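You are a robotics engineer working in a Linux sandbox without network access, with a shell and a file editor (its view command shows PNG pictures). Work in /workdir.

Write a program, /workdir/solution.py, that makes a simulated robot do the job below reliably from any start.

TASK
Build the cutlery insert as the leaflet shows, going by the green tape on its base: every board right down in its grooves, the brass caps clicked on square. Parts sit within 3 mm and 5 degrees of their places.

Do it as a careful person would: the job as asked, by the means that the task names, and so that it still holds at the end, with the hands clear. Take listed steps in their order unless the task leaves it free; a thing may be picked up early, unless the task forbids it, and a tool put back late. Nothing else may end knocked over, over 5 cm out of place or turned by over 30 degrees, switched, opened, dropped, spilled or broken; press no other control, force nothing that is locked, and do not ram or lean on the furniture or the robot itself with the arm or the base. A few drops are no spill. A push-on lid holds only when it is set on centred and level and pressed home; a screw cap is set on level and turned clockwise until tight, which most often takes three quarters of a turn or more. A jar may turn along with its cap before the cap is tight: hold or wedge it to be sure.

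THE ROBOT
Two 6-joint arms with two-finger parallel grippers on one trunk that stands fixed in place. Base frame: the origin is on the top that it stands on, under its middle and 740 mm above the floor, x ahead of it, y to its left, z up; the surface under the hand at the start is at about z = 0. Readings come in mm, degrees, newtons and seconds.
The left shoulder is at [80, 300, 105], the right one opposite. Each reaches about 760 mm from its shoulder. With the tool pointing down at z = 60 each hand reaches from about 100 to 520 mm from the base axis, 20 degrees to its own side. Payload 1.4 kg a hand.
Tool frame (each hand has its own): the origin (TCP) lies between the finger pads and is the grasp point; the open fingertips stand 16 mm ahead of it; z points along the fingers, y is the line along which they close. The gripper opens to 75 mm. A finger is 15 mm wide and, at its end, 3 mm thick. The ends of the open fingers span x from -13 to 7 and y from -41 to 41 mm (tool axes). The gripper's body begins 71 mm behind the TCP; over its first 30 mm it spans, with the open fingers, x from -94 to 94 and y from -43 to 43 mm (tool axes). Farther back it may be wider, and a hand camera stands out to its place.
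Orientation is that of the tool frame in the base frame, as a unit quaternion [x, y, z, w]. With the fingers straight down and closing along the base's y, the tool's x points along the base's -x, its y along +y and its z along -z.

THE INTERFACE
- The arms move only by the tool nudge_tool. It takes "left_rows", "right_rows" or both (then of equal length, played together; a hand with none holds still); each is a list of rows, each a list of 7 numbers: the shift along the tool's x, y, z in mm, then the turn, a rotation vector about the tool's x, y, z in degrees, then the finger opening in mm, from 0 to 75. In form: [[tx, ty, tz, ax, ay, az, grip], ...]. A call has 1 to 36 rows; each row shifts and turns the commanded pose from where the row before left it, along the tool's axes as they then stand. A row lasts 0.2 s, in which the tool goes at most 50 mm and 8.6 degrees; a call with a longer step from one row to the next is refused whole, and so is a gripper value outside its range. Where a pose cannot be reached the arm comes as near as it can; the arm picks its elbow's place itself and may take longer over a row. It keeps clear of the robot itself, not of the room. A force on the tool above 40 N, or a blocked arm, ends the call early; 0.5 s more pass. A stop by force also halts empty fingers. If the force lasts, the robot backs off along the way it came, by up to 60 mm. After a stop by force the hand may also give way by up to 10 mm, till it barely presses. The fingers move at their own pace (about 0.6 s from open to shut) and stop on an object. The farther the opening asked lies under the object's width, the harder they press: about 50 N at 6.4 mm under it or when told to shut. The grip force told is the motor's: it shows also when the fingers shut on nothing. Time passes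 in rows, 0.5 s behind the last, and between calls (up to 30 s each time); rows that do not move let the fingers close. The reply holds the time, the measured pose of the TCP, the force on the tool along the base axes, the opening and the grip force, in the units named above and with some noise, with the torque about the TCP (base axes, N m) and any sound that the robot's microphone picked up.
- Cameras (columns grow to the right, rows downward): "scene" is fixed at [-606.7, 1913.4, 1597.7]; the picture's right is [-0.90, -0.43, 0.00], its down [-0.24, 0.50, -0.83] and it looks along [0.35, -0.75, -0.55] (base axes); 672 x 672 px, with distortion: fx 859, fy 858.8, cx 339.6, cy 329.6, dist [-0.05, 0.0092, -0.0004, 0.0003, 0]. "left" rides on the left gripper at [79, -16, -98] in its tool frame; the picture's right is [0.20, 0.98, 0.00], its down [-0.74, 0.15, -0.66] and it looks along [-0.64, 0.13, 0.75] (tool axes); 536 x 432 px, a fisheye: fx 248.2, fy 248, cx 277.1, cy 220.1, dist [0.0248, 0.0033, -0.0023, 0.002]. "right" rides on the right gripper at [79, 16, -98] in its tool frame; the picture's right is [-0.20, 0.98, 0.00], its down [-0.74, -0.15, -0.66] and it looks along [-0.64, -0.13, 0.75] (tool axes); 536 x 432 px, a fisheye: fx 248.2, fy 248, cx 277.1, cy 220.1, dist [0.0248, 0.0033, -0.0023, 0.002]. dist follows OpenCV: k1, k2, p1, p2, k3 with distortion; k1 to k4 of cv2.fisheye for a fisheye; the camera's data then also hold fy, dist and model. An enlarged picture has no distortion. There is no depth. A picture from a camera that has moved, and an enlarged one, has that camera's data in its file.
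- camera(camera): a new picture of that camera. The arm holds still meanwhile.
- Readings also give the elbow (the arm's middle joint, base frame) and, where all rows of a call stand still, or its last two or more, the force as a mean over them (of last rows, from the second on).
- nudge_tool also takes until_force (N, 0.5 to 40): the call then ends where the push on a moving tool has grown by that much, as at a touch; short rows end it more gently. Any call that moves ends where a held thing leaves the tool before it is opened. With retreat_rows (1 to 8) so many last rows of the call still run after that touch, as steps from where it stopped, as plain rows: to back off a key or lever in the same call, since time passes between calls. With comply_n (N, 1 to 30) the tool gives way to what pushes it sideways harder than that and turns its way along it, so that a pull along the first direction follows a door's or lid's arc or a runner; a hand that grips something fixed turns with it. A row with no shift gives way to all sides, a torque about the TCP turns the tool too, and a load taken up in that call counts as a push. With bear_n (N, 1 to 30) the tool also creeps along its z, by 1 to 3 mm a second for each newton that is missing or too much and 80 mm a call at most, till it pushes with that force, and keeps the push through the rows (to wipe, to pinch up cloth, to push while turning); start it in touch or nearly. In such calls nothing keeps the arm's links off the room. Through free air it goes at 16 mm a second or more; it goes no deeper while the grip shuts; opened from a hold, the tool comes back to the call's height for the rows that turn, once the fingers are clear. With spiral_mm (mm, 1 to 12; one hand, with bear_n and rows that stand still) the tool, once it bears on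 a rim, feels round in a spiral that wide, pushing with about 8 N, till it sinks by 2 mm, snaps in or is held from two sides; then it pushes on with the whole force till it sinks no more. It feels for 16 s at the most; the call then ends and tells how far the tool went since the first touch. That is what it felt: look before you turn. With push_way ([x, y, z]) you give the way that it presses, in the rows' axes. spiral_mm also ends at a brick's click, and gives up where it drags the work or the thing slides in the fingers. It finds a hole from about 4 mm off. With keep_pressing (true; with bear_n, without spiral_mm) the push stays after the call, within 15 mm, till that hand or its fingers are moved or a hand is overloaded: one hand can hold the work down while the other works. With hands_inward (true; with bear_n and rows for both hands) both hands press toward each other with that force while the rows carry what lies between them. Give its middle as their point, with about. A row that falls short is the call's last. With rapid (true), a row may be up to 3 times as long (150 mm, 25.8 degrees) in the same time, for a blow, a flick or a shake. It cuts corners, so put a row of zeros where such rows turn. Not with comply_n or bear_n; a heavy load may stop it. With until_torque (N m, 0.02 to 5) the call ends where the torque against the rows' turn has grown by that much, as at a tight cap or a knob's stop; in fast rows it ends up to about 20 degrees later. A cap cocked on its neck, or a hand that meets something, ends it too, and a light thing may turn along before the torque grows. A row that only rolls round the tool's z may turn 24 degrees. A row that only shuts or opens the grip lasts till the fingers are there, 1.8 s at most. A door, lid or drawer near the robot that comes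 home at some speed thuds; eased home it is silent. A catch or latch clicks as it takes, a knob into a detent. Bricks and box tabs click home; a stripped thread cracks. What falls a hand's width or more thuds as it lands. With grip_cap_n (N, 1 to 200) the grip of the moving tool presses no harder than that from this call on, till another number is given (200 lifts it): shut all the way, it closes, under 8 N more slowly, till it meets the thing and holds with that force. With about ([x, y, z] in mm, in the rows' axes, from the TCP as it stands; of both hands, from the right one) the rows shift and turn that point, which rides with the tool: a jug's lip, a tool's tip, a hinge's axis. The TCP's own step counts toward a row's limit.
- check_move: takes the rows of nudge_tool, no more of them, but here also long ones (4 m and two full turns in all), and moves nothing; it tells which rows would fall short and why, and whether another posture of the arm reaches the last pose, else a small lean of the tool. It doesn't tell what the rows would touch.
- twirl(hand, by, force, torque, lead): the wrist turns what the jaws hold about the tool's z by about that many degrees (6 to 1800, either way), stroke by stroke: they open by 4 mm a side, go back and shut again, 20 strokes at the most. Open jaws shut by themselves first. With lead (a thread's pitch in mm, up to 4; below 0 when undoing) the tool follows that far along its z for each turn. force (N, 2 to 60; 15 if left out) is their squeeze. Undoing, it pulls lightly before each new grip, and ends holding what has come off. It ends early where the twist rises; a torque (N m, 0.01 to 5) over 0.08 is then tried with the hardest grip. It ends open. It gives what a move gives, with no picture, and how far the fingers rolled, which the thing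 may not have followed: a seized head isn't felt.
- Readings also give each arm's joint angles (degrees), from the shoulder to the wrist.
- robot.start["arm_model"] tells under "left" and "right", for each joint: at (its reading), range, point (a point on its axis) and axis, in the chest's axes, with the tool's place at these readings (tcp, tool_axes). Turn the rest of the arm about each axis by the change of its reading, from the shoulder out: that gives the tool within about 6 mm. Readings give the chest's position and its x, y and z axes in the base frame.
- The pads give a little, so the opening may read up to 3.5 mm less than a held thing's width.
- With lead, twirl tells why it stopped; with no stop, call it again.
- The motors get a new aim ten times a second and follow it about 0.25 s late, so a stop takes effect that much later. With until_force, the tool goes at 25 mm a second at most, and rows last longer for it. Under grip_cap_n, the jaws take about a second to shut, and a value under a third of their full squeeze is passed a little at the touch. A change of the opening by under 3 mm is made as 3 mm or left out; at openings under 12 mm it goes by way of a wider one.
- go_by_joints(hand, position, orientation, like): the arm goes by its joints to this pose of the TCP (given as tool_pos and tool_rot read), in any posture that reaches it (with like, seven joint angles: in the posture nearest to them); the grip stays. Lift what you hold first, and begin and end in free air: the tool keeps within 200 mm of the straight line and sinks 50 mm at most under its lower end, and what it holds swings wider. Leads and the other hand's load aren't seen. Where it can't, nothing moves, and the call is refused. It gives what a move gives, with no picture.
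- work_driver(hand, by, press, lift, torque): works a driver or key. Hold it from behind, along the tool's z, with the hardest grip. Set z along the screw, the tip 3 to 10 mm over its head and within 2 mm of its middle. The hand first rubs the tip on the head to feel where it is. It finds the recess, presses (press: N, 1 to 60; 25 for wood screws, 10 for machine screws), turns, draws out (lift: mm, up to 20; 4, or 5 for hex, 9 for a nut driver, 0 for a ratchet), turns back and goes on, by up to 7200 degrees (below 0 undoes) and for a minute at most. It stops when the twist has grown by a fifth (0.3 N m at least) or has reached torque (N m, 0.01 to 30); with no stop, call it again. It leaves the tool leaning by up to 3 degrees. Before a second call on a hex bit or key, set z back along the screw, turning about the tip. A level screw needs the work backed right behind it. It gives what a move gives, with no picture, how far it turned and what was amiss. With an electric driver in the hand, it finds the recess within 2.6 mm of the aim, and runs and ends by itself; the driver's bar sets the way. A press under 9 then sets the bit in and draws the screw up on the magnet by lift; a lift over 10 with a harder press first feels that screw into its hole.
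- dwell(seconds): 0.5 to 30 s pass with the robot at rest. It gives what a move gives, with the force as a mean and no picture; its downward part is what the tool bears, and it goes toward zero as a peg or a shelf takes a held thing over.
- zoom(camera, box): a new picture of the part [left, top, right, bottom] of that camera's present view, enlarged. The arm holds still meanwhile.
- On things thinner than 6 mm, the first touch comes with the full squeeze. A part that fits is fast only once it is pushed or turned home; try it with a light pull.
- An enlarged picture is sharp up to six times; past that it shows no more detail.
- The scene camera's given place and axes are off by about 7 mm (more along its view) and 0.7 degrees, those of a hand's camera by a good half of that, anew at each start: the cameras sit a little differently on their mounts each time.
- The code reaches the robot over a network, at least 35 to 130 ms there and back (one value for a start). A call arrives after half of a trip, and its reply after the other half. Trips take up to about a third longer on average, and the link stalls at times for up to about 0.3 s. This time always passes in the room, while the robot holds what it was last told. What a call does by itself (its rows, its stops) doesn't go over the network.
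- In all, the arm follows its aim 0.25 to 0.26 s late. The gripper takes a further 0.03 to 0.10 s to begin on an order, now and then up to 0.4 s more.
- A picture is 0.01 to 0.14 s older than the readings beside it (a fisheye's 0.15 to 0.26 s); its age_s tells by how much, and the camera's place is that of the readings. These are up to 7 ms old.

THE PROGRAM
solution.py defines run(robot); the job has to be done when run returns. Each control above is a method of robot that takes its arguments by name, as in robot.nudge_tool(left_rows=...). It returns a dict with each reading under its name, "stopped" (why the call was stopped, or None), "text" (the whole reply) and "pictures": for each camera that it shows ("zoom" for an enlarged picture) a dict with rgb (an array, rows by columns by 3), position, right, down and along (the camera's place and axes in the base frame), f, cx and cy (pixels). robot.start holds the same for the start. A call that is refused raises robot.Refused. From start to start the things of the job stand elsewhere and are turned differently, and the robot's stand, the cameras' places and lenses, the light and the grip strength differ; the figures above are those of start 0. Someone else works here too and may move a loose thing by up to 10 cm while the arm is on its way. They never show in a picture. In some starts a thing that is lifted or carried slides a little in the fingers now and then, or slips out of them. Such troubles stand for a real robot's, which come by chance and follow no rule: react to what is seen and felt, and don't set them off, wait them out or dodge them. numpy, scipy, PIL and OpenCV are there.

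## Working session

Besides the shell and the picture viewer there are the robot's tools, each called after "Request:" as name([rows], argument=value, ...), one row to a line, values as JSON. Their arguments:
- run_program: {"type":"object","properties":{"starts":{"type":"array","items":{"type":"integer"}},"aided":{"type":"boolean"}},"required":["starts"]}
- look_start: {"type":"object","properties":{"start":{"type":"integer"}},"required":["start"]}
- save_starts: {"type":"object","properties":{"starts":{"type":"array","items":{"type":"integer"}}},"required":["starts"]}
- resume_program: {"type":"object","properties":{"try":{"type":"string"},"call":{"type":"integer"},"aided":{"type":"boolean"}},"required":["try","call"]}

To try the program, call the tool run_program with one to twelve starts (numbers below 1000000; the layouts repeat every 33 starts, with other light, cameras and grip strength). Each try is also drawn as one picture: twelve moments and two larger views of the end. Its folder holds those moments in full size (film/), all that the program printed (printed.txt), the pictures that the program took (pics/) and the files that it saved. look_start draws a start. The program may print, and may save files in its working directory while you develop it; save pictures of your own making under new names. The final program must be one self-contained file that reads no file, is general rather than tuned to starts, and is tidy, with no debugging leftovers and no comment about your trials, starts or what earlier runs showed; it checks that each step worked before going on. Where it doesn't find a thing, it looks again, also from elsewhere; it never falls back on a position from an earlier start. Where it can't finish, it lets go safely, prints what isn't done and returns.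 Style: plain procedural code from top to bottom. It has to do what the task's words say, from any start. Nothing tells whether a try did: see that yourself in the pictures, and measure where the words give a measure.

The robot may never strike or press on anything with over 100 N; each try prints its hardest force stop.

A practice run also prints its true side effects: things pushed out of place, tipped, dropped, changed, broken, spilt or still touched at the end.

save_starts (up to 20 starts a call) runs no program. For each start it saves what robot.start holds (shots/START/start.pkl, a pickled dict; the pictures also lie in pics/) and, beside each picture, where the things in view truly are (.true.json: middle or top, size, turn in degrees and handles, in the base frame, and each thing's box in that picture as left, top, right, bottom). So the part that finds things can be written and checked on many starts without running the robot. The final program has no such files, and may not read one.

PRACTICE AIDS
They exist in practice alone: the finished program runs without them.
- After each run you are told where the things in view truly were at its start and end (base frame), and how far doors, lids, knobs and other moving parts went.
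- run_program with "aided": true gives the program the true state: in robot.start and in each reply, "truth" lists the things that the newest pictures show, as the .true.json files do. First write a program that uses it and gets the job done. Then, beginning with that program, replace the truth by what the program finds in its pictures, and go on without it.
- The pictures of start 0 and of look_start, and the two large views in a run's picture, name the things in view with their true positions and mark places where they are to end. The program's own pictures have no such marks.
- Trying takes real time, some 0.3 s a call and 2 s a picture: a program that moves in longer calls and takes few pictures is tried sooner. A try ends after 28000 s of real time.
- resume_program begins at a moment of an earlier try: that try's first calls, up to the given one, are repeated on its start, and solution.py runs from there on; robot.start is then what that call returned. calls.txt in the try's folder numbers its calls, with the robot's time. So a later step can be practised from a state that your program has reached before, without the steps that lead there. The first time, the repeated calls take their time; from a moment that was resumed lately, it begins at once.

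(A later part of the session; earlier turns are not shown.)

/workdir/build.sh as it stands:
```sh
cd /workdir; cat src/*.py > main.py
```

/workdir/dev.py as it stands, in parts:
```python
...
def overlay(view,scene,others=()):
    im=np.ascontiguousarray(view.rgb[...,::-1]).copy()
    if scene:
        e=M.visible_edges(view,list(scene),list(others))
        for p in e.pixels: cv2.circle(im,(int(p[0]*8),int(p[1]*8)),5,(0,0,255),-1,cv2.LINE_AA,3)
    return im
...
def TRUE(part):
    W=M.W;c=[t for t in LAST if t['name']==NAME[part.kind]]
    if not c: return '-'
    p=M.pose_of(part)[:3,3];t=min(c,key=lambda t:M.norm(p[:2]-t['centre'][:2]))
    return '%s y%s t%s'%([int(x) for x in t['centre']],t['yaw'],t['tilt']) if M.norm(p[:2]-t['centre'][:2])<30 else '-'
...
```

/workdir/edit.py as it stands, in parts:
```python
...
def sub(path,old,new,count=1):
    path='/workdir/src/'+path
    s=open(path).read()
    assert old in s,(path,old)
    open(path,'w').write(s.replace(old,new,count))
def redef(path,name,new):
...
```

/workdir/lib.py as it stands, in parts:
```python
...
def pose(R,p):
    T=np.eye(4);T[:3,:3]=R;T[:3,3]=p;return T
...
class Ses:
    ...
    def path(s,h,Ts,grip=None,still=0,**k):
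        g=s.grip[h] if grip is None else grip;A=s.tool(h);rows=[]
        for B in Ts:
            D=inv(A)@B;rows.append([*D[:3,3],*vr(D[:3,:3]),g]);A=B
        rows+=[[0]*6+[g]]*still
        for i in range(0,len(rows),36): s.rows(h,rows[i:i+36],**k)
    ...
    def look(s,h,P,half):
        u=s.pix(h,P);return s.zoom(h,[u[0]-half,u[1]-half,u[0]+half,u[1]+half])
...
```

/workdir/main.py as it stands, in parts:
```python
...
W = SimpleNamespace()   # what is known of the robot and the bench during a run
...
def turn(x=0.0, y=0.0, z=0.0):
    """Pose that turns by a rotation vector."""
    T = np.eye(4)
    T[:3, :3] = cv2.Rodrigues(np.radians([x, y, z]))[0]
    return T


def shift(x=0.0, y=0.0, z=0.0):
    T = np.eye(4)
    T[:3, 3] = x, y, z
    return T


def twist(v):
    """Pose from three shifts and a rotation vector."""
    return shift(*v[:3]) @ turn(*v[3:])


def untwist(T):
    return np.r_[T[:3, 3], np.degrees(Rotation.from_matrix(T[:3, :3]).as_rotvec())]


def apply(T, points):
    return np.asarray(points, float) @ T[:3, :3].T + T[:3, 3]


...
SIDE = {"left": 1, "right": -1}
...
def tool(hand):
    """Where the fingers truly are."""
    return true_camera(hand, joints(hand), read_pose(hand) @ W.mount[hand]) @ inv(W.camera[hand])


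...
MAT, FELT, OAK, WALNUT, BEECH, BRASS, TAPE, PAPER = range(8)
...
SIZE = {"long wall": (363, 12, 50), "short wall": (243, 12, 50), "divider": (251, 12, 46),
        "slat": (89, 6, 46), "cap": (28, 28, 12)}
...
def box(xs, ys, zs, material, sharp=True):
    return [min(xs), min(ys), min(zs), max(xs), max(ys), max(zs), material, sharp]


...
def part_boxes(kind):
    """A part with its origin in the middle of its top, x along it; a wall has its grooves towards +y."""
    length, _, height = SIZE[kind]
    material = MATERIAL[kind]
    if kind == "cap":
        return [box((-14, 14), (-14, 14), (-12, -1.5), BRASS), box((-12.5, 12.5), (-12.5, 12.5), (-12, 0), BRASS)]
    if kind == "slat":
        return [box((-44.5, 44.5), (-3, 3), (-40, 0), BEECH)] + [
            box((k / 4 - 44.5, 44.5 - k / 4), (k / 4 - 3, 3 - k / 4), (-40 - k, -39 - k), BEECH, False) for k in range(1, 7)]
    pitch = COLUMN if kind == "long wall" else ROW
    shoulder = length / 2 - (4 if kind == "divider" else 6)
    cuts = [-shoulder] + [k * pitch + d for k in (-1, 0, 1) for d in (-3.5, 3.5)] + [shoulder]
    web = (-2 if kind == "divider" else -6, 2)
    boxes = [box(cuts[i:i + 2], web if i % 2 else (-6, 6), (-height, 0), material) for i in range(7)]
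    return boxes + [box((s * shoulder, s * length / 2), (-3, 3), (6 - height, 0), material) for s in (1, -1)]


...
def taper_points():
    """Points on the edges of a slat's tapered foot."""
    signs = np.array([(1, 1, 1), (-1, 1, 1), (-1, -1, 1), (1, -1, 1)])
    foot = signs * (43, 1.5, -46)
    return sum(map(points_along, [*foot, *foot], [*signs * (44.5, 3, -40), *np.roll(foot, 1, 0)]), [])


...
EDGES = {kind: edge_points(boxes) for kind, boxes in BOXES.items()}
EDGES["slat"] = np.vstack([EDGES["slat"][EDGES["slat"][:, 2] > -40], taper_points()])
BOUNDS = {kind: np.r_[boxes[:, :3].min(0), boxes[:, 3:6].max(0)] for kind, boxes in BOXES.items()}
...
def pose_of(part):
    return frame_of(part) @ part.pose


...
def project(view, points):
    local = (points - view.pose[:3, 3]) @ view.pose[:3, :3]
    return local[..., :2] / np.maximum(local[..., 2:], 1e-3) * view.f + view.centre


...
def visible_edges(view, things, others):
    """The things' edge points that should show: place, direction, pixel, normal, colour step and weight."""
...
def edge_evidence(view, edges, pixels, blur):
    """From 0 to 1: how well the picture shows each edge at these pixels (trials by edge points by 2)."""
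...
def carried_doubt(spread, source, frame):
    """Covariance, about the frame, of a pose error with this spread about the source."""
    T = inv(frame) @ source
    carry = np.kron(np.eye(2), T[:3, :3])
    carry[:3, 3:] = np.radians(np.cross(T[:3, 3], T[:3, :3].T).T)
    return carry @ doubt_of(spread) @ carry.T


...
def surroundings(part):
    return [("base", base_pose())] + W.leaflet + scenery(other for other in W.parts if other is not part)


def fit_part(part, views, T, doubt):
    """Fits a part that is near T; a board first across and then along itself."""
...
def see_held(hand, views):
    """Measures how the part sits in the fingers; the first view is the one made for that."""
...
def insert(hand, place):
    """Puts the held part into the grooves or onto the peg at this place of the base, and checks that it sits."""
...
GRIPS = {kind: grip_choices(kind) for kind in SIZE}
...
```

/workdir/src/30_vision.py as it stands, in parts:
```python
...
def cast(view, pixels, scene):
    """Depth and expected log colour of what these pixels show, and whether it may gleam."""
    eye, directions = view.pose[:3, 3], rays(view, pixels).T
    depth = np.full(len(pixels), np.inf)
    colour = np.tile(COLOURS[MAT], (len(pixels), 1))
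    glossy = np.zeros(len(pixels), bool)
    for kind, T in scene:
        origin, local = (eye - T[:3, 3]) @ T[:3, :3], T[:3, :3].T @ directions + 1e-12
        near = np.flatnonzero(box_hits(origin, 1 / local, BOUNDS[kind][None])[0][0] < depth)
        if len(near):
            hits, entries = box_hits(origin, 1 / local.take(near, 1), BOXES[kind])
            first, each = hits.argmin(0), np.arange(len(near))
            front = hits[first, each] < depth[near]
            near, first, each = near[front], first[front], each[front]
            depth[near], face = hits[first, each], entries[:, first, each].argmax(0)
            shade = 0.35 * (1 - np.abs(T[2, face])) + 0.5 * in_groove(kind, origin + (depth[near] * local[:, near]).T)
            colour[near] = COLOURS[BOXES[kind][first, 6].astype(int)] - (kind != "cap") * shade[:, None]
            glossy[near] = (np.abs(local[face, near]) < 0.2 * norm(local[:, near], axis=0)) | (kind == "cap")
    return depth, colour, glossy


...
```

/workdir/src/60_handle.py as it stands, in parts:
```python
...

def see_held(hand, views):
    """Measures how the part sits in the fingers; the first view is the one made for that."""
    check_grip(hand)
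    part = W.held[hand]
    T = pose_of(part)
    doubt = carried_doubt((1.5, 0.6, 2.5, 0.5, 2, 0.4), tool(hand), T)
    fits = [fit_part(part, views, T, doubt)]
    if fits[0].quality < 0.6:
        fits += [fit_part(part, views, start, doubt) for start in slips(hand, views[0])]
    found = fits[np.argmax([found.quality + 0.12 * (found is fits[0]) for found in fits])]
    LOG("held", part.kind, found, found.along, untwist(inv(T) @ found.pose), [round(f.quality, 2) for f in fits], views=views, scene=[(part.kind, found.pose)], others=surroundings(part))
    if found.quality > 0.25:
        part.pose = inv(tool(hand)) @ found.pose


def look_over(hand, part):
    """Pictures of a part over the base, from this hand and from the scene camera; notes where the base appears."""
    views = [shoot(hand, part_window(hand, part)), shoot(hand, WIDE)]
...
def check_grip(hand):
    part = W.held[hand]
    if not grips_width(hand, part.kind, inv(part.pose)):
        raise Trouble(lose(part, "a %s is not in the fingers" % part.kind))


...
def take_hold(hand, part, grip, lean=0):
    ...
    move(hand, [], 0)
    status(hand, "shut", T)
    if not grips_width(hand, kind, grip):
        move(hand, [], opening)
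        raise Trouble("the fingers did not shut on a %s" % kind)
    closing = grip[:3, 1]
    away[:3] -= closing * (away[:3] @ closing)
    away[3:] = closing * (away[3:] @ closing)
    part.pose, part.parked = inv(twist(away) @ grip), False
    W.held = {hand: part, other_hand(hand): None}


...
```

View /tmp/m.jpg

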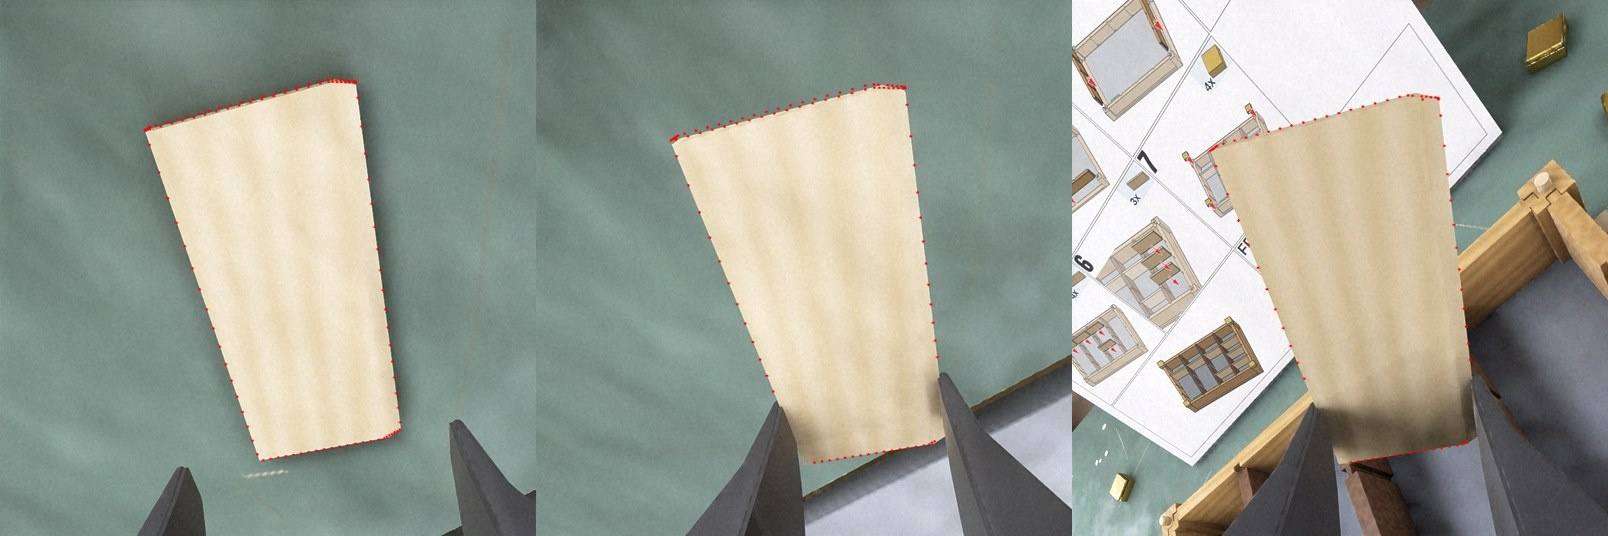

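```bash
cd /workdir && cat edit.py && ls runs/023_start2/dump | head -40 | tr '\n' ' ' && cat > /tmp/h1.py <<'E'
import sys; sys.path.insert(0,'/workdir')
import os; os.makedirs('/tmp/w',exist_ok=True); os.chdir('/tmp/w')
import main as M, dev, pickle, numpy as np, cv2
from main import *
views,truth,d=pickle.load(open('/workdir/runs/023_start2/dump/look1230.pkl','rb'))
vars(W).update(d)
hand='left';part=W.held[hand]
grip=[g for c,g in GRIPS['slat'] if abs(np.degrees(np.arcsin(g[2,0]))+6)<.1 and abs(apply(g,(0,0,16))[0])<1][0]
for g in [g for c,g in GRIPS['slat'] if abs(np.degrees(np.arcsin(g[2,0]))+6)<.1 and abs(apply(g,(0,0,16))[0])<1]:
    if (inv(g)[:3,0]@part.pose[:3,0])>0: grip=g
part.pose=inv(grip)
T=pose_of(part)
doubt = carried_doubt((1.5, 0.6, 2.5, 0.5, 2, 0.4), tool(hand), T)
ims=[]
for vs in (views[:1],views):
    f=fit_part(part,vs,T,doubt); print(f.share,f.count,f.along,f.quality,untwist(inv(T)@f.pose))
    ims.append(dev.overlay(views[0],[('slat',f.pose)],surroundings(part)))
ims.insert(0,dev.overlay(views[0],[('slat',T)],surroundings(part)))
cv2.imwrite('/tmp/m.jpg',np.hstack(ims))
E
python3 /tmp/h1.py
```

```text
import re
def sub(path,old,new,count=1):
    path='/workdir/src/'+path
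    s=open(path).read()
    assert old in s,(path,old)
    open(path,'w').write(s.replace(old,new,count))
def redef(path,name,new):
    path='/workdir/src/'+path
    s=open(path).read()
    i=s.index('def %s('%name)
    j=re.search(r'\n\n\n(?=\S)|\Z',s[i:]).start()+i
    new=new.strip('\n')
    if not new:
        open(path,'w').write(s[:i]+s[j:].lstrip('\n') if j<len(s) else s[:i].rstrip('\n')+'\n');return
    open(path,'w').write(s[:i]+new+(s[j:] if j<len(s) else '\n'))
inspect1060.pkl inspect1064.pkl inspect1072.pkl look1159.pkl look1164.pkl look1168.pkl look1172.pkl look1176.pkl look1181.pkl look1185.pkl look1190.pkl look1194.pkl look1199.pkl look1203.pkl look1209.pkl look1230.pkl look1234.pkl look1239.pkl look1244.pkl look1248.pkl look1252.pkl look1257.pkl look1261.pkl look1266.pkl look1270.pkl look1276.pkl look1280.pkl look1291.pkl look1296.pkl look1300.pkl look1305.pkl look1309.pkl look1314.pkl look1318.pkl look1322.pkl look1326.pkl look1331.pkl look1336.pkl look1339.pkl look1343.pkl 0.21688083519194476 8.588085189461932 0.1422021038995182 0.04961215910856161 [-2.38  0.06  0.64  0.02 -2.09 -0.04]
0.5783251500110491 65.26473737604731 0.19031891475919296 0.25054389545294997 [ 1.37 -0.01  0.09  0.14 -0.56 -0.12]
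```

View /tmp/m.jpg

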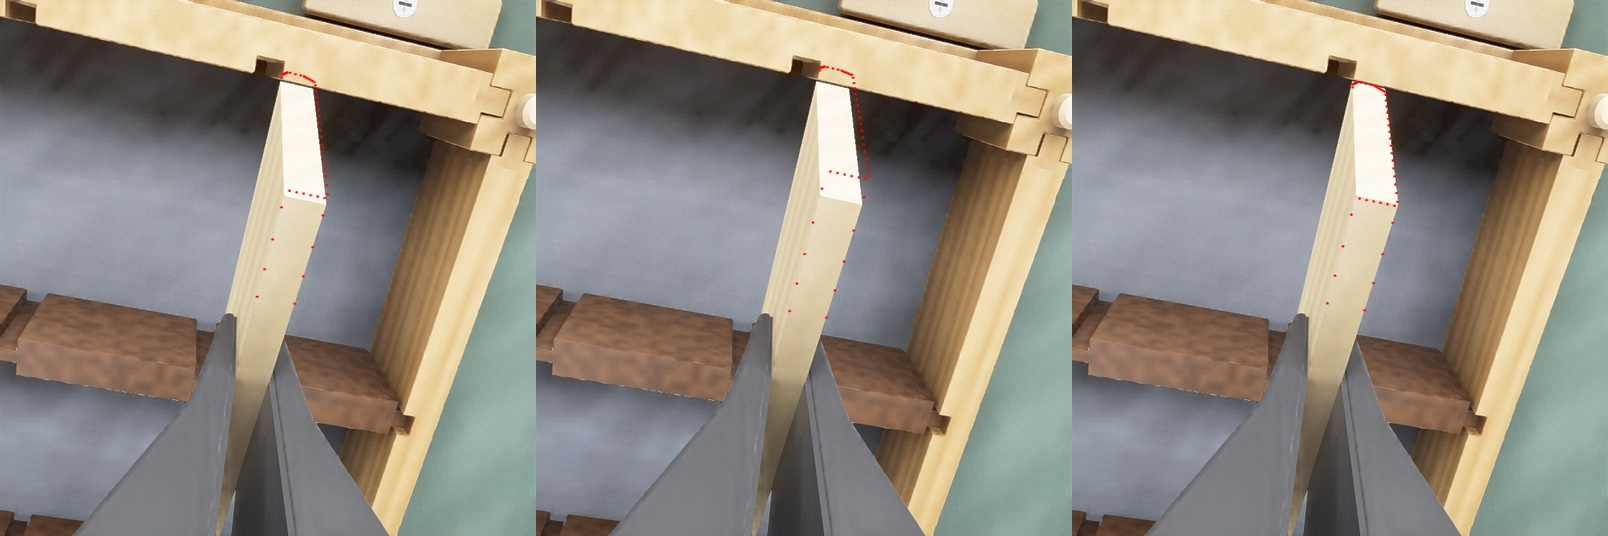

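```bash
cd /workdir/runs/023_start2 && python3 -c "
import cv2,numpy as np,pickle,sys
sys.path.insert(0,'/workdir')
def crop(f,x,y,r=50):
    im=cv2.imread('pics/%s_zoom.png'%f); im=cv2.copyMakeBorder(im,r,r,r,r,cv2.BORDER_CONSTANT)
    return cv2.resize(im[y:y+2*r,x:x+2*r],(500,500),interpolation=cv2.INTER_CUBIC)
v=pickle.load(open('dump/look1230.pkl','rb'))[0][0].rgb[...,::-1]
a=cv2.resize(np.ascontiguousarray(v[50:150,250:350]),(500,500),interpolation=cv2.INTER_CUBIC)
cv2.imwrite('/tmp/m.jpg',np.vstack([np.hstack([crop(615,335,90),crop(622,345,100),crop(638,295,115)]),np.hstack([crop(630,300,110),a,crop(615,385,420)])]))"
```

```text
(no output)
```

View /tmp/m.jpg

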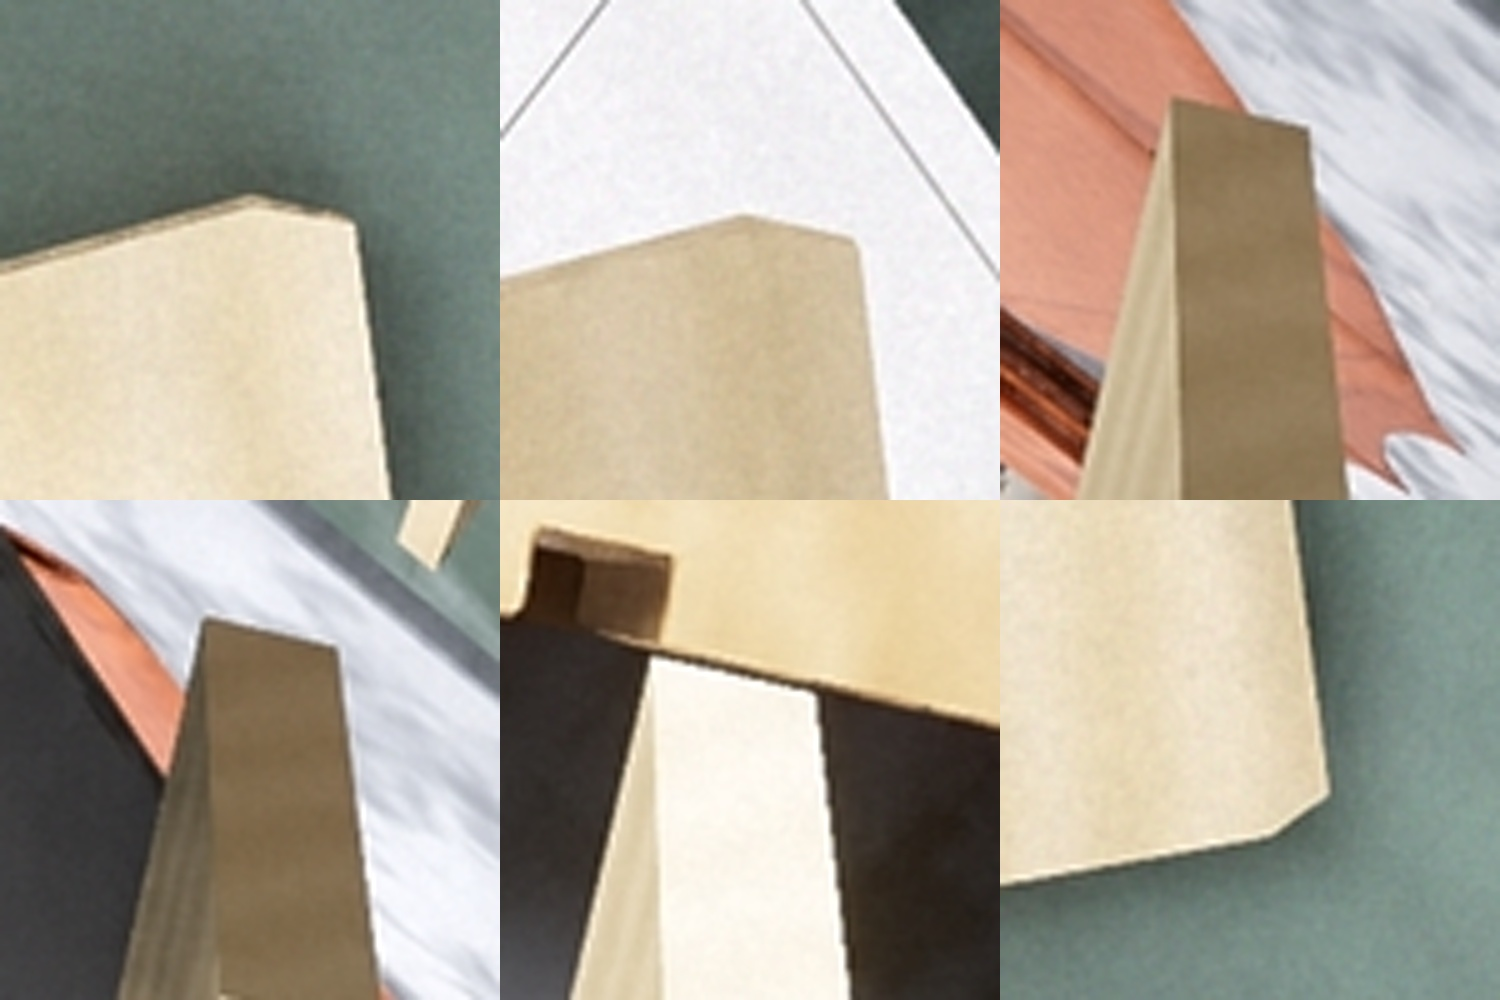

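```bash
cd /workdir && python3 - <<'E'
from edit import *
sub('20_parts.py','''        return [box((-44.5, 44.5), (-3, 3), (-40, 0), BEECH)] + [
            box((k / 4 - 44.5, 44.5 - k / 4), (k / 4 - 3, 3 - k / 4), (-40 - k, -39 - k), BEECH, False) for k in range(1, 7)]''',
'''        return [box((-44.5, 44.5), (-3, 3), (-42, 0), BEECH)] + [
            box((k / 2 - 44.5, 44.5 - k / 2), (k / 2 - 3, 3 - k / 2), (-42 - k, -41 - k), BEECH, False) for k in range(1, 5)]''')
sub('20_parts.py','foot = signs * (43, 1.5, -46)','foot = signs * (42.5, 1, -46)')
sub('20_parts.py','signs * (44.5, 3, -40)','signs * (44.5, 3, -42)')
sub('20_parts.py','np.vstack([EDGES["slat"][EDGES["slat"][:, 2] > -40], taper_points()])','np.vstack([EDGES["slat"], taper_points()])')
E
sh build.sh; python3 /tmp/h1.py; ls runs/02[12]*/dump | grep -c look; cat > /tmp/h2.py <<'E'
import sys; sys.path.insert(0,'/workdir')
import os,glob; os.makedirs('/tmp/w',exist_ok=True); os.chdir('/tmp/w')
import main as M, dev, pickle, numpy as np, cv2
from main import *
dev.SAVE[0]=False
kind=sys.argv[1]; rng=np.random.default_rng(1); out=[]
for f in sorted(sum([glob.glob('/workdir/runs/%s*/dump/look[0-9]*.pkl'%r) for r in sys.argv[2].split(',')],[])):
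    views,truth,d=pickle.load(open(f,'rb')); vars(W).update(d)
    hs=[h for h in SIDE if W.held[h] and W.held[h].kind==kind]
    if not hs: continue
    hand=hs[0];part=W.held[hand];P=part.pose.copy()
    dev.LAST[:]=truth
    see_held(hand,views); P=part.pose.copy(); T=pose_of(part)
    row=[]
    for vs in (views[:1],views):
      for big in (0,1):
        pads=shift(z=8); v=rng.normal(0,1,6)*((6,0,4,0,6,0) if big else (1.2,.4,2,.3,1.5,.3)); v[2]=abs(v[2]) if big else v[2]
        part.pose=pads@twist(v)@inv(pads)@P
        see_held(hand,vs); e=untwist(inv(P)@part.pose); row+=[e[0],e[2],e[4]]
    part.pose=P
    q=[fit_part(part,vs,T,carried_doubt((1.5, 0.6, 2.5, 0.5, 2, 0.4), tool(hand), T)).quality for vs in (views[:1],views)]
    out.append(q+row)
    if len(sys.argv)>3: print(f[14:-4].replace('/dump/look',' '),len(views),np.round(q,2),np.round(row,1),'z %.1f tilt %.1f'%(apply(T,(0,0,-SIZE[kind][2]/2))[2],np.degrees(np.arccos(T[2,2]))),dev.TRUE(part))
out=np.array(out);print(len(out),'q',out[:,:2].mean(0),'min',out[:,:2].min(0),'bad',(np.abs(out[:,2:]).reshape(-1,4,3)>(2,3,3)).any(2).sum(0),'med',np.median(np.abs(out[:,2:]),0))
E
time python3 /tmp/h2.py slat 021,022 v
```

```text
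0.4166666666666667 20.0 0.0945935764454134 0.15258979312991222 [-2.4   0.01  0.42  0.14 -1.59 -0.09]
0.6494197078128185 90.44215699271746 0.2623901402968381 0.3141068421150215 [ 1.47  0.05 -0.28  0.05 -0.65 -0.19]
159
021_start2 1134 3 [0.81 0.73] [-0.1  0.1  0.4 -0.7 -1.2  0.2 -0.  -0.1 -0.1 -0.  -0.1 -0.1] z 99.5 tilt 0.7 [280, 2, 101] y90.0 t0
021_start2 1138 3 [0.78 0.67] [ -0.8  -1.5   0.2   2.3 -20.6   7.9  -0.1  -0.2  -0.1  -0.1  -0.2  -0.2] z 86.9 tilt 0.0 [280, 2, 88] y90.0 t1
021_start2 1144 3 [0.57 0.5 ] [ 0.1 -0.1  0.5 -0.4 -1.3  0.2 -0.1 -0.  -0.1 -0.8 -0.5 -1.4] z 69.0 tilt 0.6 [279, 3, 71] y90.0 t2
021_start2 1149 3 [0.8 0.8] [ 0.   0.5  0.4  1.3  0.4 -2.8  0.1 -0.2 -0.5  0.5 -3.  -4.9] z 31.0 tilt 0.2 [280, 3, 32] y90.0 t1
021_start2 1191 3 [0.68 0.72] [ 1.   1.3  1.  -0.7 -3.4  2.7  0.  -0.1  0.1  0.2 -1.   1.6] z 101.7 tilt 1.3 [401, 4, 103] y90.0 t1
021_start2 1195 3 [0.72 0.66] [ 0.8  1.3  0.5  1.   1.4  1.  -0.  -0.   0.  -0.  -0.1 -0. ] z 85.8 tilt 0.4 [400, 2, 87] y90.0 t1
021_start2 1200 3 [0.73 0.74] [ 0.1  0.2  0.2 -0.9 -2.9  1.5 -0.   0.  -0.1  0.  -0.   0.1] z 86.2 tilt 0.2 [400, 3, 87] y90.0 t1
021_start2 1205 3 [0.57 0.63] [-0.3  0.1  0.4 -0.1  0.4  0.6  0.2  0.1  0.3 -0.2 -0.5 -0.5] z 70.2 tilt 1.1 [399, 2, 72] y90.0 t1
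021_start2 1210 3 [0.87 0.97] [-4.3 -6.2 -1.4  2.8 -2.3 -6.9 -0.1 -0.2 -0.1  0.6 -1.2 -2.4] z 27.8 tilt 1.3 [399, 3, 31] y90.0 t1
9 q [0.72 0.71] min [0.57 0.5 ] bad [1 3 0 1] med [0.28 0.54 0.44 0.91 1.38 1.53 0.09 0.09 0.08 0.2  0.46 0.51]
real	0m9.255s
user	0m8.341s
sys	0m0.731s
```

View /tmp/m.jpg

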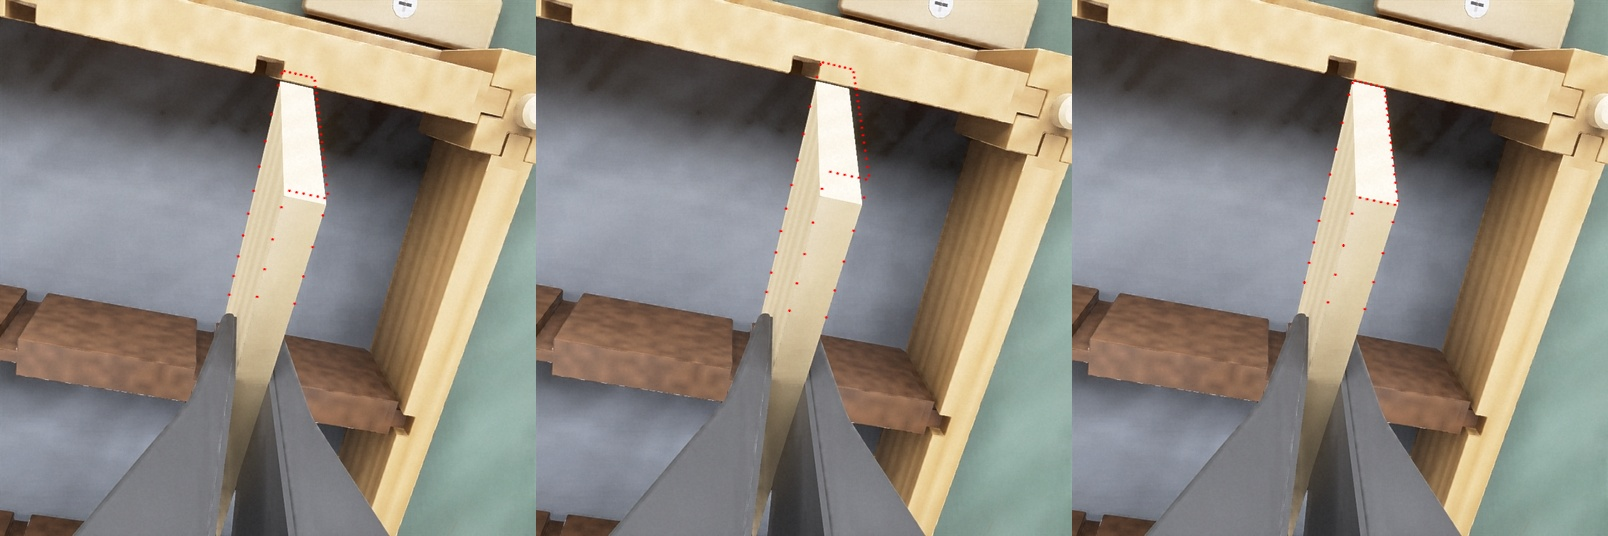

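```bash
cd /workdir && python3 - <<'E'
from edit import *
sub('30_vision.py','''            glossy[near] = (np.abs(local[face, near]) < 0.2 * norm(local[:, near], axis=0)) | (kind == "cap")''',
'''            grazing = np.abs(local[face, near]) < 0.2 * norm(local[:, near], axis=0)
            glossy[near] = grazing | (kind == "cap") | (kind == "slat") & (face < 2)''')
E
sh build.sh; python3 /tmp/h1.py; python3 /tmp/h2.py slat 021,022 v;  python3 /tmp/h2.py slat 023 v | head -20
```

```text
0.9130434782608695 42.0 0.9160362006020111 0.859379658645633 [ 0.85 -0.2   1.06  0.31 -1.25 -0.26]
0.8820005134040636 123.69518435931309 0.9589381383627822 0.8566489052723167 [ 1.39  0.06 -0.39  0.08 -0.64 -0.21]
021_start2 1134 3 [0.81 0.77] [-0.1  0.1  0.3 -0.7 -1.2  0.  -0.  -0.  -0.   0.  -0.  -0. ] z 99.8 tilt 0.6 [280, 2, 101] y90.0 t0
021_start2 1138 3 [0.78 0.73] [ -0.8  -1.4   0.1   2.5 -20.9   8.3  -0.1  -0.1  -0.   -0.   -0.1  -0.1] z 87.3 tilt 0.2 [280, 2, 88] y90.0 t1
021_start2 1144 3 [0.68 0.73] [-0.1  0.  -0.2 -1.1 -6.   2.2 -0.1 -0.1 -0.1 -0.6 -0.8 -0.9] z 70.0 tilt 0.7 [279, 3, 71] y90.0 t2
021_start2 1149 3 [0.8  0.82] [ 0.1  0.6  0.4  2.2 -1.5 -6.9  0.1 -0.2 -0.5  0.6 -2.9 -4.9] z 30.9 tilt 0.2 [280, 3, 32] y90.0 t1
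021_start2 1191 3 [0.75 0.75] [ 0.8  1.5  0.2 -0.8 -3.2  2.2  0.  -0.   0.   0.3 -0.2  0.9] z 101.7 tilt 0.5 [401, 4, 103] y90.0 t1
021_start2 1195 3 [0.86 0.83] [-1.5 -2.3 -0.8 -0.5 -0.8 -0.2  0.   0.   0.  -0.  -0.  -0. ] z 85.7 tilt 1.3 [400, 2, 87] y90.0 t1
021_start2 1200 3 [0.75 0.72] [ 0.2  0.5 -0.1 -0.9 -2.2  0.7 -0.  -0.   0.  -0.1 -0.1 -0.1] z 86.3 tilt 0.6 [400, 3, 87] y90.0 t1
021_start2 1205 3 [0.67 0.72] [-0.2  0.3 -0.2  1.1  3.2  1.5  0.3 -0.   0.6 -0.  -0.  -0.1] z 70.4 tilt 0.9 [399, 2, 72] y90.0 t1
021_start2 1210 3 [0.87 0.97] [-4.3 -6.2 -1.4  2.3 -1.4 -5.1 -0.1 -0.2 -0.1  3.1 -0.3  0.3] z 27.8 tilt 1.3 [399, 3, 31] y90.0 t1
9 q [0.77 0.78] min [0.67 0.72] bad [1 6 0 2] med [0.2  0.55 0.24 1.1  2.23 2.15 0.05 0.05 0.03 0.06 0.15 0.12]
023_start2 1159 3 [0.91 0.9 ] [-0.2  0.9 -0.5  0.6 -1.  -0.2  0.  -0.1  0.1  0.  -0.1  0. ] z 97.8 tilt 12.8 [282, 94, 99] y-90.0 t12
023_start2 1164 3 [0.9  0.85] [-0.5  1.5 -0.5 -0.4  1.2 -0.4  0.  -0.   0.   0.  -0.1  0.1] z 81.1 tilt 11.2 [278, 95, 83] y-90.0 t11
023_start2 1168 3 [0.89 0.85] [-0.5  1.5 -0.2 -0.   0.4  0.   0.1 -0.1  0.1  0.1 -0.4  0.4] z 82.7 tilt 8.6 [280, 97, 84] y-90.0 t8
023_start2 1172 3 [0.86 0.8 ] [ 0.   0.4 -0.2 -0.5  1.7 -0.5  0.  -0.1  0.1  0.1 -0.4  0.5] z 82.7 tilt 8.4 [279, 95, 84] y-90.0 t8
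023_start2 1176 3 [0.91 0.88] [-1.   2.6 -0.6  0.4 -2.7 -0.9 -0.   0.1 -0.  -0.1 -0.  -0.2] z 68.3 tilt 10.7 [280, 96, 69] y-89.0 t11
023_start2 1181 3 [0.99 0.92] [-1.9  4.3  1.  -0.1  0.5 -0.4  0.3 -0.5  0.3  0.3 -0.6  0.3] z 59.0 tilt 20.5 [280, 96, 62] y-89.0 t20
023_start2 1185 3 [0.93 0.86] [-0.7  1.1 -0.3 -0.7  1.  -0.3  0.4 -0.7  0.   0.5 -0.7  0.3] z 90.3 tilt 21.1 [280, 96, 91] y-89.0 t20
023_start2 1190 3 [0.74 0.73] [-0.6  0.9 -0.3 -1.3  1.9 -0.7  0.2 -0.3  0.3  0.1 -0.3  0.2] z 87.2 tilt 2.0 [279, 98, 88] y-90.0 t1
023_start2 1194 3 [0.68 0.73] [-1.3  2.  -0.6  0.5 -0.6  0.3  0.1 -0.2  0.2  0.1 -0.2  0.2] z 87.9 tilt 1.4 [280, 97, 89] y-89.0 t1
023_start2 1199 3 [0.63 0.68] [-0.6  1.7 -0.7  0.8 -0.4 -3.9  0.1 -0.2  0.6 -0.1 -0.2 -0.2] z 68.9 tilt 1.3 [280, 97, 70] y-89.0 t0
023_start2 1203 3 [1.   0.96] [-1.1 -0.7  1.7 -0.7  2.  -2.4 -1.  -0.   1.4 -2.6  0.2  3.3] z 29.7 tilt 0.5 [280, 97, 31] y-90.0 t0
023_start2 1230 3 [0.6  0.39] [ -8.8   9.1   4.2  -0.2 -11.1  -4.    0.    3.5   0.    0.   -6.6   0.1] z 102.5 tilt 0.8 [401, 184, 115] y-90.0 t19
023_start2 1234 3 [0.2  0.16] [-8.   2.   3.4 -8.2  0.3  3.5 -8.   2.6  3.6 -8.7  0.7 -1.8] z 87.2 tilt 0.7 [402, 188, 102] y-91.0 t19
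023_start2 1239 3 [0.29 0.22] [ -9.3 -12.2   3.6  -6.9  -7.2   2.8   0.7   1.7  -0.8  -8.6  -0.6   3.7] z 70.9 tilt 0.4 [402, 188, 85] y-90.0 t19
023_start2 1244 3 [0.31 0.28] [-6.  -9.1  2.1 -6.  -7.2  2.1  0.  -0.1  0.2 -5.7  0.4  2.1] z 49.4 tilt 2.0 [400, 189, 64] y-91.0 t22
023_start2 1248 3 [0.26 0.17] [ -4.    0.9   1.3  -6.  -13.2   2.1   1.3   2.5   0.8   3.8  -1.4  -0. ] z 91.8 tilt 2.2 [401, 190, 106] y-90.0 t23
023_start2 1252 3 [0.56 0.32] [  0.    0.1  -0.   -1.8 -10.4  16.    0.    1.3  -2.1   1.9  -5.5   5.7] z 90.7 tilt 4.1 [402, 187, 102] y-90.0 t21
023_start2 1257 3 [0.18 0.17] [ -6.5  -7.2   2.6  -6.8 -12.1   2.6   0.3   0.4   0.5  -8.4  -3.6   3.6] z 70.1 tilt 0.4 [402, 189, 85] y-90.0 t21
023_start2 1261 3 [0.25 0.27] [-5.7 -9.   2.  -6.8 -5.   2.6  0.   1.4  0.2 -5.5  0.7 -4.7] z 47.8 tilt 2.0 [400, 190, 63] y-91.0 t24
023_start2 1266 3 [0.27 0.19] [-1.  -0.7  0.4 -5.3 -0.1  2.4  0.  -0.9 -0.  -1.7  0.   3.5] z 92.5 tilt 2.1 [400, 190, 107] y-90.0 t24Exception ignored on flushing sys.stdout:
BrokenPipeError: [Errno 32] Broken pipe
```

```bash
cd /workdir && for k in "long wall" "short wall" divider; do python3 /tmp/h2.py "$k" 021,022; done; python3 - <<'E'
from edit import *
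redef('60_handle.py','slips','''
def slips(hand, views, T):
    """The likeliest poses of the held part, if it has slid or turned between the pads from its pose T."""
    part, pads = W.held[hand], tool(hand) @ shift(z=8)
    trials = np.array(list(itertools.product(np.arange(-12, 12.1, 1.2), np.arange(-6, 16, 1.5), np.arange(-21, 21.1, 1.5))))
    x, z, angle = (trials * (1, 1, np.pi / 180)).T[:, :, None]
    score = -0.02 * norm(trials, axis=1)
    for view in views:
        edges = visible_edges(view, [(part.kind, T)], surroundings(part))
        if len(edges.points) > 3:
            local = apply(inv(pads), edges.points)
            moved = np.stack([local[:, 0] * np.cos(angle) + local[:, 2] * np.sin(angle) + x, local[:, 1] + 0 * x,
                              local[:, 2] * np.cos(angle) - local[:, 0] * np.sin(angle) + z], axis=-1)
            across = np.abs(edges.steps @ T[:3, 0]) < 0.1
            blur = np.clip(0.5 * view.f / norm((view.pose - T)[:3, 3]), 1.2, 3)
            score += edge_evidence(view, edges, project(view, apply(pads, moved)), blur) @ (edges.weights * (1 + across))
    poses = []
    for _ in range(3):
        x, z, angle = best = trials[score.argmax()]
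        poses.append(pads @ shift(x, 0, z) @ turn(y=angle) @ inv(pads) @ T)
        score[norm((trials - best) / (3, 5, 6), axis=1) < 1] = -np.inf
    return poses
''')
redef('60_handle.py','see_held','''
def see_held(hand, views):
    """Measures how the part sits in the fingers."""
    check_grip(hand)
    part = W.held[hand]
    T = pose_of(part)
    doubt = carried_doubt((1.5, 0.6, 2.5, 0.5, 2, 0.4), tool(hand), T)
    fits = [fit_part(part, views, T, doubt)]
    for origin in (T, tool(hand) @ part.as_taken):
        if max(found.quality for found in fits) < 0.62:
            fits += [fit_part(part, views, start, doubt) for start in slips(hand, views, origin)]
    fits[0].quality += 0.12
    found = max(fits, key=lambda found: found.quality)
    LOG("held", part.kind, found, found.along, untwist(inv(T) @ found.pose), [round(f.quality, 2) for f in fits], views=views, scene=[(part.kind, found.pose)], others=surroundings(part))
    if found.quality > 0.4:
        part.pose = inv(tool(hand)) @ found.pose
''')
sub('60_handle.py','''    part.pose, part.parked = inv(twist(away) @ grip), False
''','''    part.pose = part.as_taken = inv(twist(away) @ grip)
    part.parked = False
''')
E
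sh build.sh; sed -i 's/    dev.LAST\[:\]=truth/    dev.LAST[:]=truth; part.as_taken=getattr(part,"as_taken",P)/' /tmp/h2.py;  for k in "long wall" "short wall" divider slat; do python3 /tmp/h2.py "$k" 021,022; done; python3 /tmp/h2.py slat 023 v 2>&1 | sed -n 12,16p
```

```text
55 q [0.72 0.7 ] min [0.54 0.5 ] bad [11 22  0  5] med [0.47 1.15 0.58 0.8  1.23 0.64 0.01 0.02 0.02 0.04 0.03 0.03]
48 q [0.82 0.78] min [0.33 0.48] bad [0 3 0 1] med [0.2  0.7  0.22 0.26 0.59 0.38 0.01 0.03 0.02 0.02 0.03 0.03]
28 q [0.73 0.7 ] min [0.49 0.38] bad [0 2 0 0] med [0.3  0.69 0.11 0.38 0.74 0.15 0.01 0.04 0.02 0.03 0.09 0.04]
55 q [0.72 0.7 ] min [0.54 0.5 ] bad [11 22  0  2] med [0.47 1.15 0.58 0.78 1.39 0.65 0.01 0.02 0.02 0.03 0.03 0.03]
48 q [0.82 0.78] min [0.33 0.48] bad [0 2 0 1] med [0.2  0.7  0.22 0.23 0.72 0.37 0.01 0.03 0.02 0.02 0.05 0.03]
28 q [0.73 0.7 ] min [0.49 0.38] bad [0 2 0 1] med [0.3  0.69 0.11 0.38 0.75 0.16 0.01 0.04 0.02 0.03 0.09 0.04]
9 q [0.77 0.78] min [0.67 0.72] bad [1 3 0 1] med [0.2  0.55 0.24 0.79 2.21 0.81 0.05 0.05 0.03 0.04 0.1  0.12]
Still running in the background as job /tmp/bash_jobs.1000/014a6a84725a (pid 6524).
```

```bash
sleep 45; cat /tmp/bash_jobs.1000/014a6a84725a/stdout | tail -6
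```

```text
48 q [0.82 0.78] min [0.33 0.48] bad [0 3 0 1] med [0.2  0.7  0.22 0.26 0.59 0.38 0.01 0.03 0.02 0.02 0.03 0.03]
28 q [0.73 0.7 ] min [0.49 0.38] bad [0 2 0 0] med [0.3  0.69 0.11 0.38 0.74 0.15 0.01 0.04 0.02 0.03 0.09 0.04]
55 q [0.72 0.7 ] min [0.54 0.5 ] bad [11 22  0  2] med [0.47 1.15 0.58 0.78 1.39 0.65 0.01 0.02 0.02 0.03 0.03 0.03]
48 q [0.82 0.78] min [0.33 0.48] bad [0 2 0 1] med [0.2  0.7  0.22 0.23 0.72 0.37 0.01 0.03 0.02 0.02 0.05 0.03]
28 q [0.73 0.7 ] min [0.49 0.38] bad [0 2 0 1] med [0.3  0.69 0.11 0.38 0.75 0.16 0.01 0.04 0.02 0.03 0.09 0.04]
9 q [0.77 0.78] min [0.67 0.72] bad [1 3 0 1] med [0.2  0.55 0.24 0.79 2.21 0.81 0.05 0.05 0.03 0.04 0.1  0.12]
```

```bash
cd /workdir && kill -- -$(cat /tmp/bash_jobs.1000/014a6a84725a/pid) 2>/dev/null; python3 - <<'E'
from edit import *
sub('60_handle.py','''        if len(edges.points) > 3:
            local = apply(inv(pads), edges.points)''','''        if len(edges.points) > 3:
            every = len(edges.points) // 90 + 1
            edges = SimpleNamespace(**{name: values[::every] for name, values in vars(edges).items()})
            local = apply(inv(pads), edges.points)''')
sub('60_handle.py','@ (edges.weights * (1 + across))','@ (edges.weights * (1 + across) * every)')
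E
sh build.sh; cat > /tmp/h3.py <<'E'
import sys; sys.path.insert(0,'/workdir')
import os,glob,time; os.makedirs('/tmp/w',exist_ok=True); os.chdir('/tmp/w')
import main as M, dev, pickle, numpy as np, cv2
from main import *
dev.SAVE[0]=False
for t in (1230,1234,1244,1266,1300):
    views,truth,d=pickle.load(open('/workdir/runs/023_start2/dump/look%d.pkl'%t,'rb')); vars(W).update(d); dev.LAST[:]=truth
    hand='left';part=W.held[hand]
    for g in [g for c,g in GRIPS['slat'] if abs(np.degrees(np.arcsin(g[2,0]))+6)<.1 and abs(apply(g,(0,0,16))[0])<1]:
        if (inv(g)[:3,0]@part.pose[:3,0])>0: part.as_taken=inv(g)
    t0=time.time();see_held(hand,views);T=pose_of(part)
    print(t,'z %.1f tilt %.1f'%(apply(T,(0,0,-23))[2],np.degrees(np.arccos(T[2,2]))),dev.TRUE(part),time.time()-t0)
E
python3 /tmp/h3.py; tail -5 /tmp/w/log.txt | sed 's/ sd \[[^]]*\]//' | cut -c1-200
```

```text
1230 z 114.7 tilt 19.7 [401, 184, 115] y-90.0 t19 0.7082185745239258
1234 z 101.1 tilt 19.9 [402, 188, 102] y-91.0 t19 1.2151284217834473
1244 z 60.5 tilt 22.6 [400, 189, 64] y-91.0 t22 0.9827570915222168
1266 z 107.1 tilt 24.9 [400, 190, 107] y-90.0 t24 1.019181251525879
1300 z 96.1 tilt 22.4 [342, 188, 97] y-90.0 t22 0.5106284618377686
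1230  held slat share 0.89 n 126 0.94 [11.52  0.31 10.06  0.02 19.62 -0.26] [(0.49), (0.17), (0.3), (0.85)]
1234  held slat share 0.87 n 127 0.91 [11.08  1.13 12.64  0.15 19.62 -0.53] [(0.28), (0.15), (0.2), (0.14), (0.81), (0.82), (0.75)]
1244  held slat share 0.91 n 117 0.86 [11.51  1.18 12.43 -0.02 21.21 -0.55] [(0.38), (0.23), (0.22), (0.14), (0.81), (0.82), (0.68)]
1266  held slat share 0.89 n 130 0.92 [11.57  1.32 12.76  0.02 23.03 -0.33] [(0.31), (0.23), (0.17), (0.25), (0.84), (0.84), (0.82)]
1300  held slat share 0.91 n 126 0.93 [12.11  1.74  5.8   0.27 22.22 -0.44] [(0.29), (0.23), (0.17), (0.87)]
```

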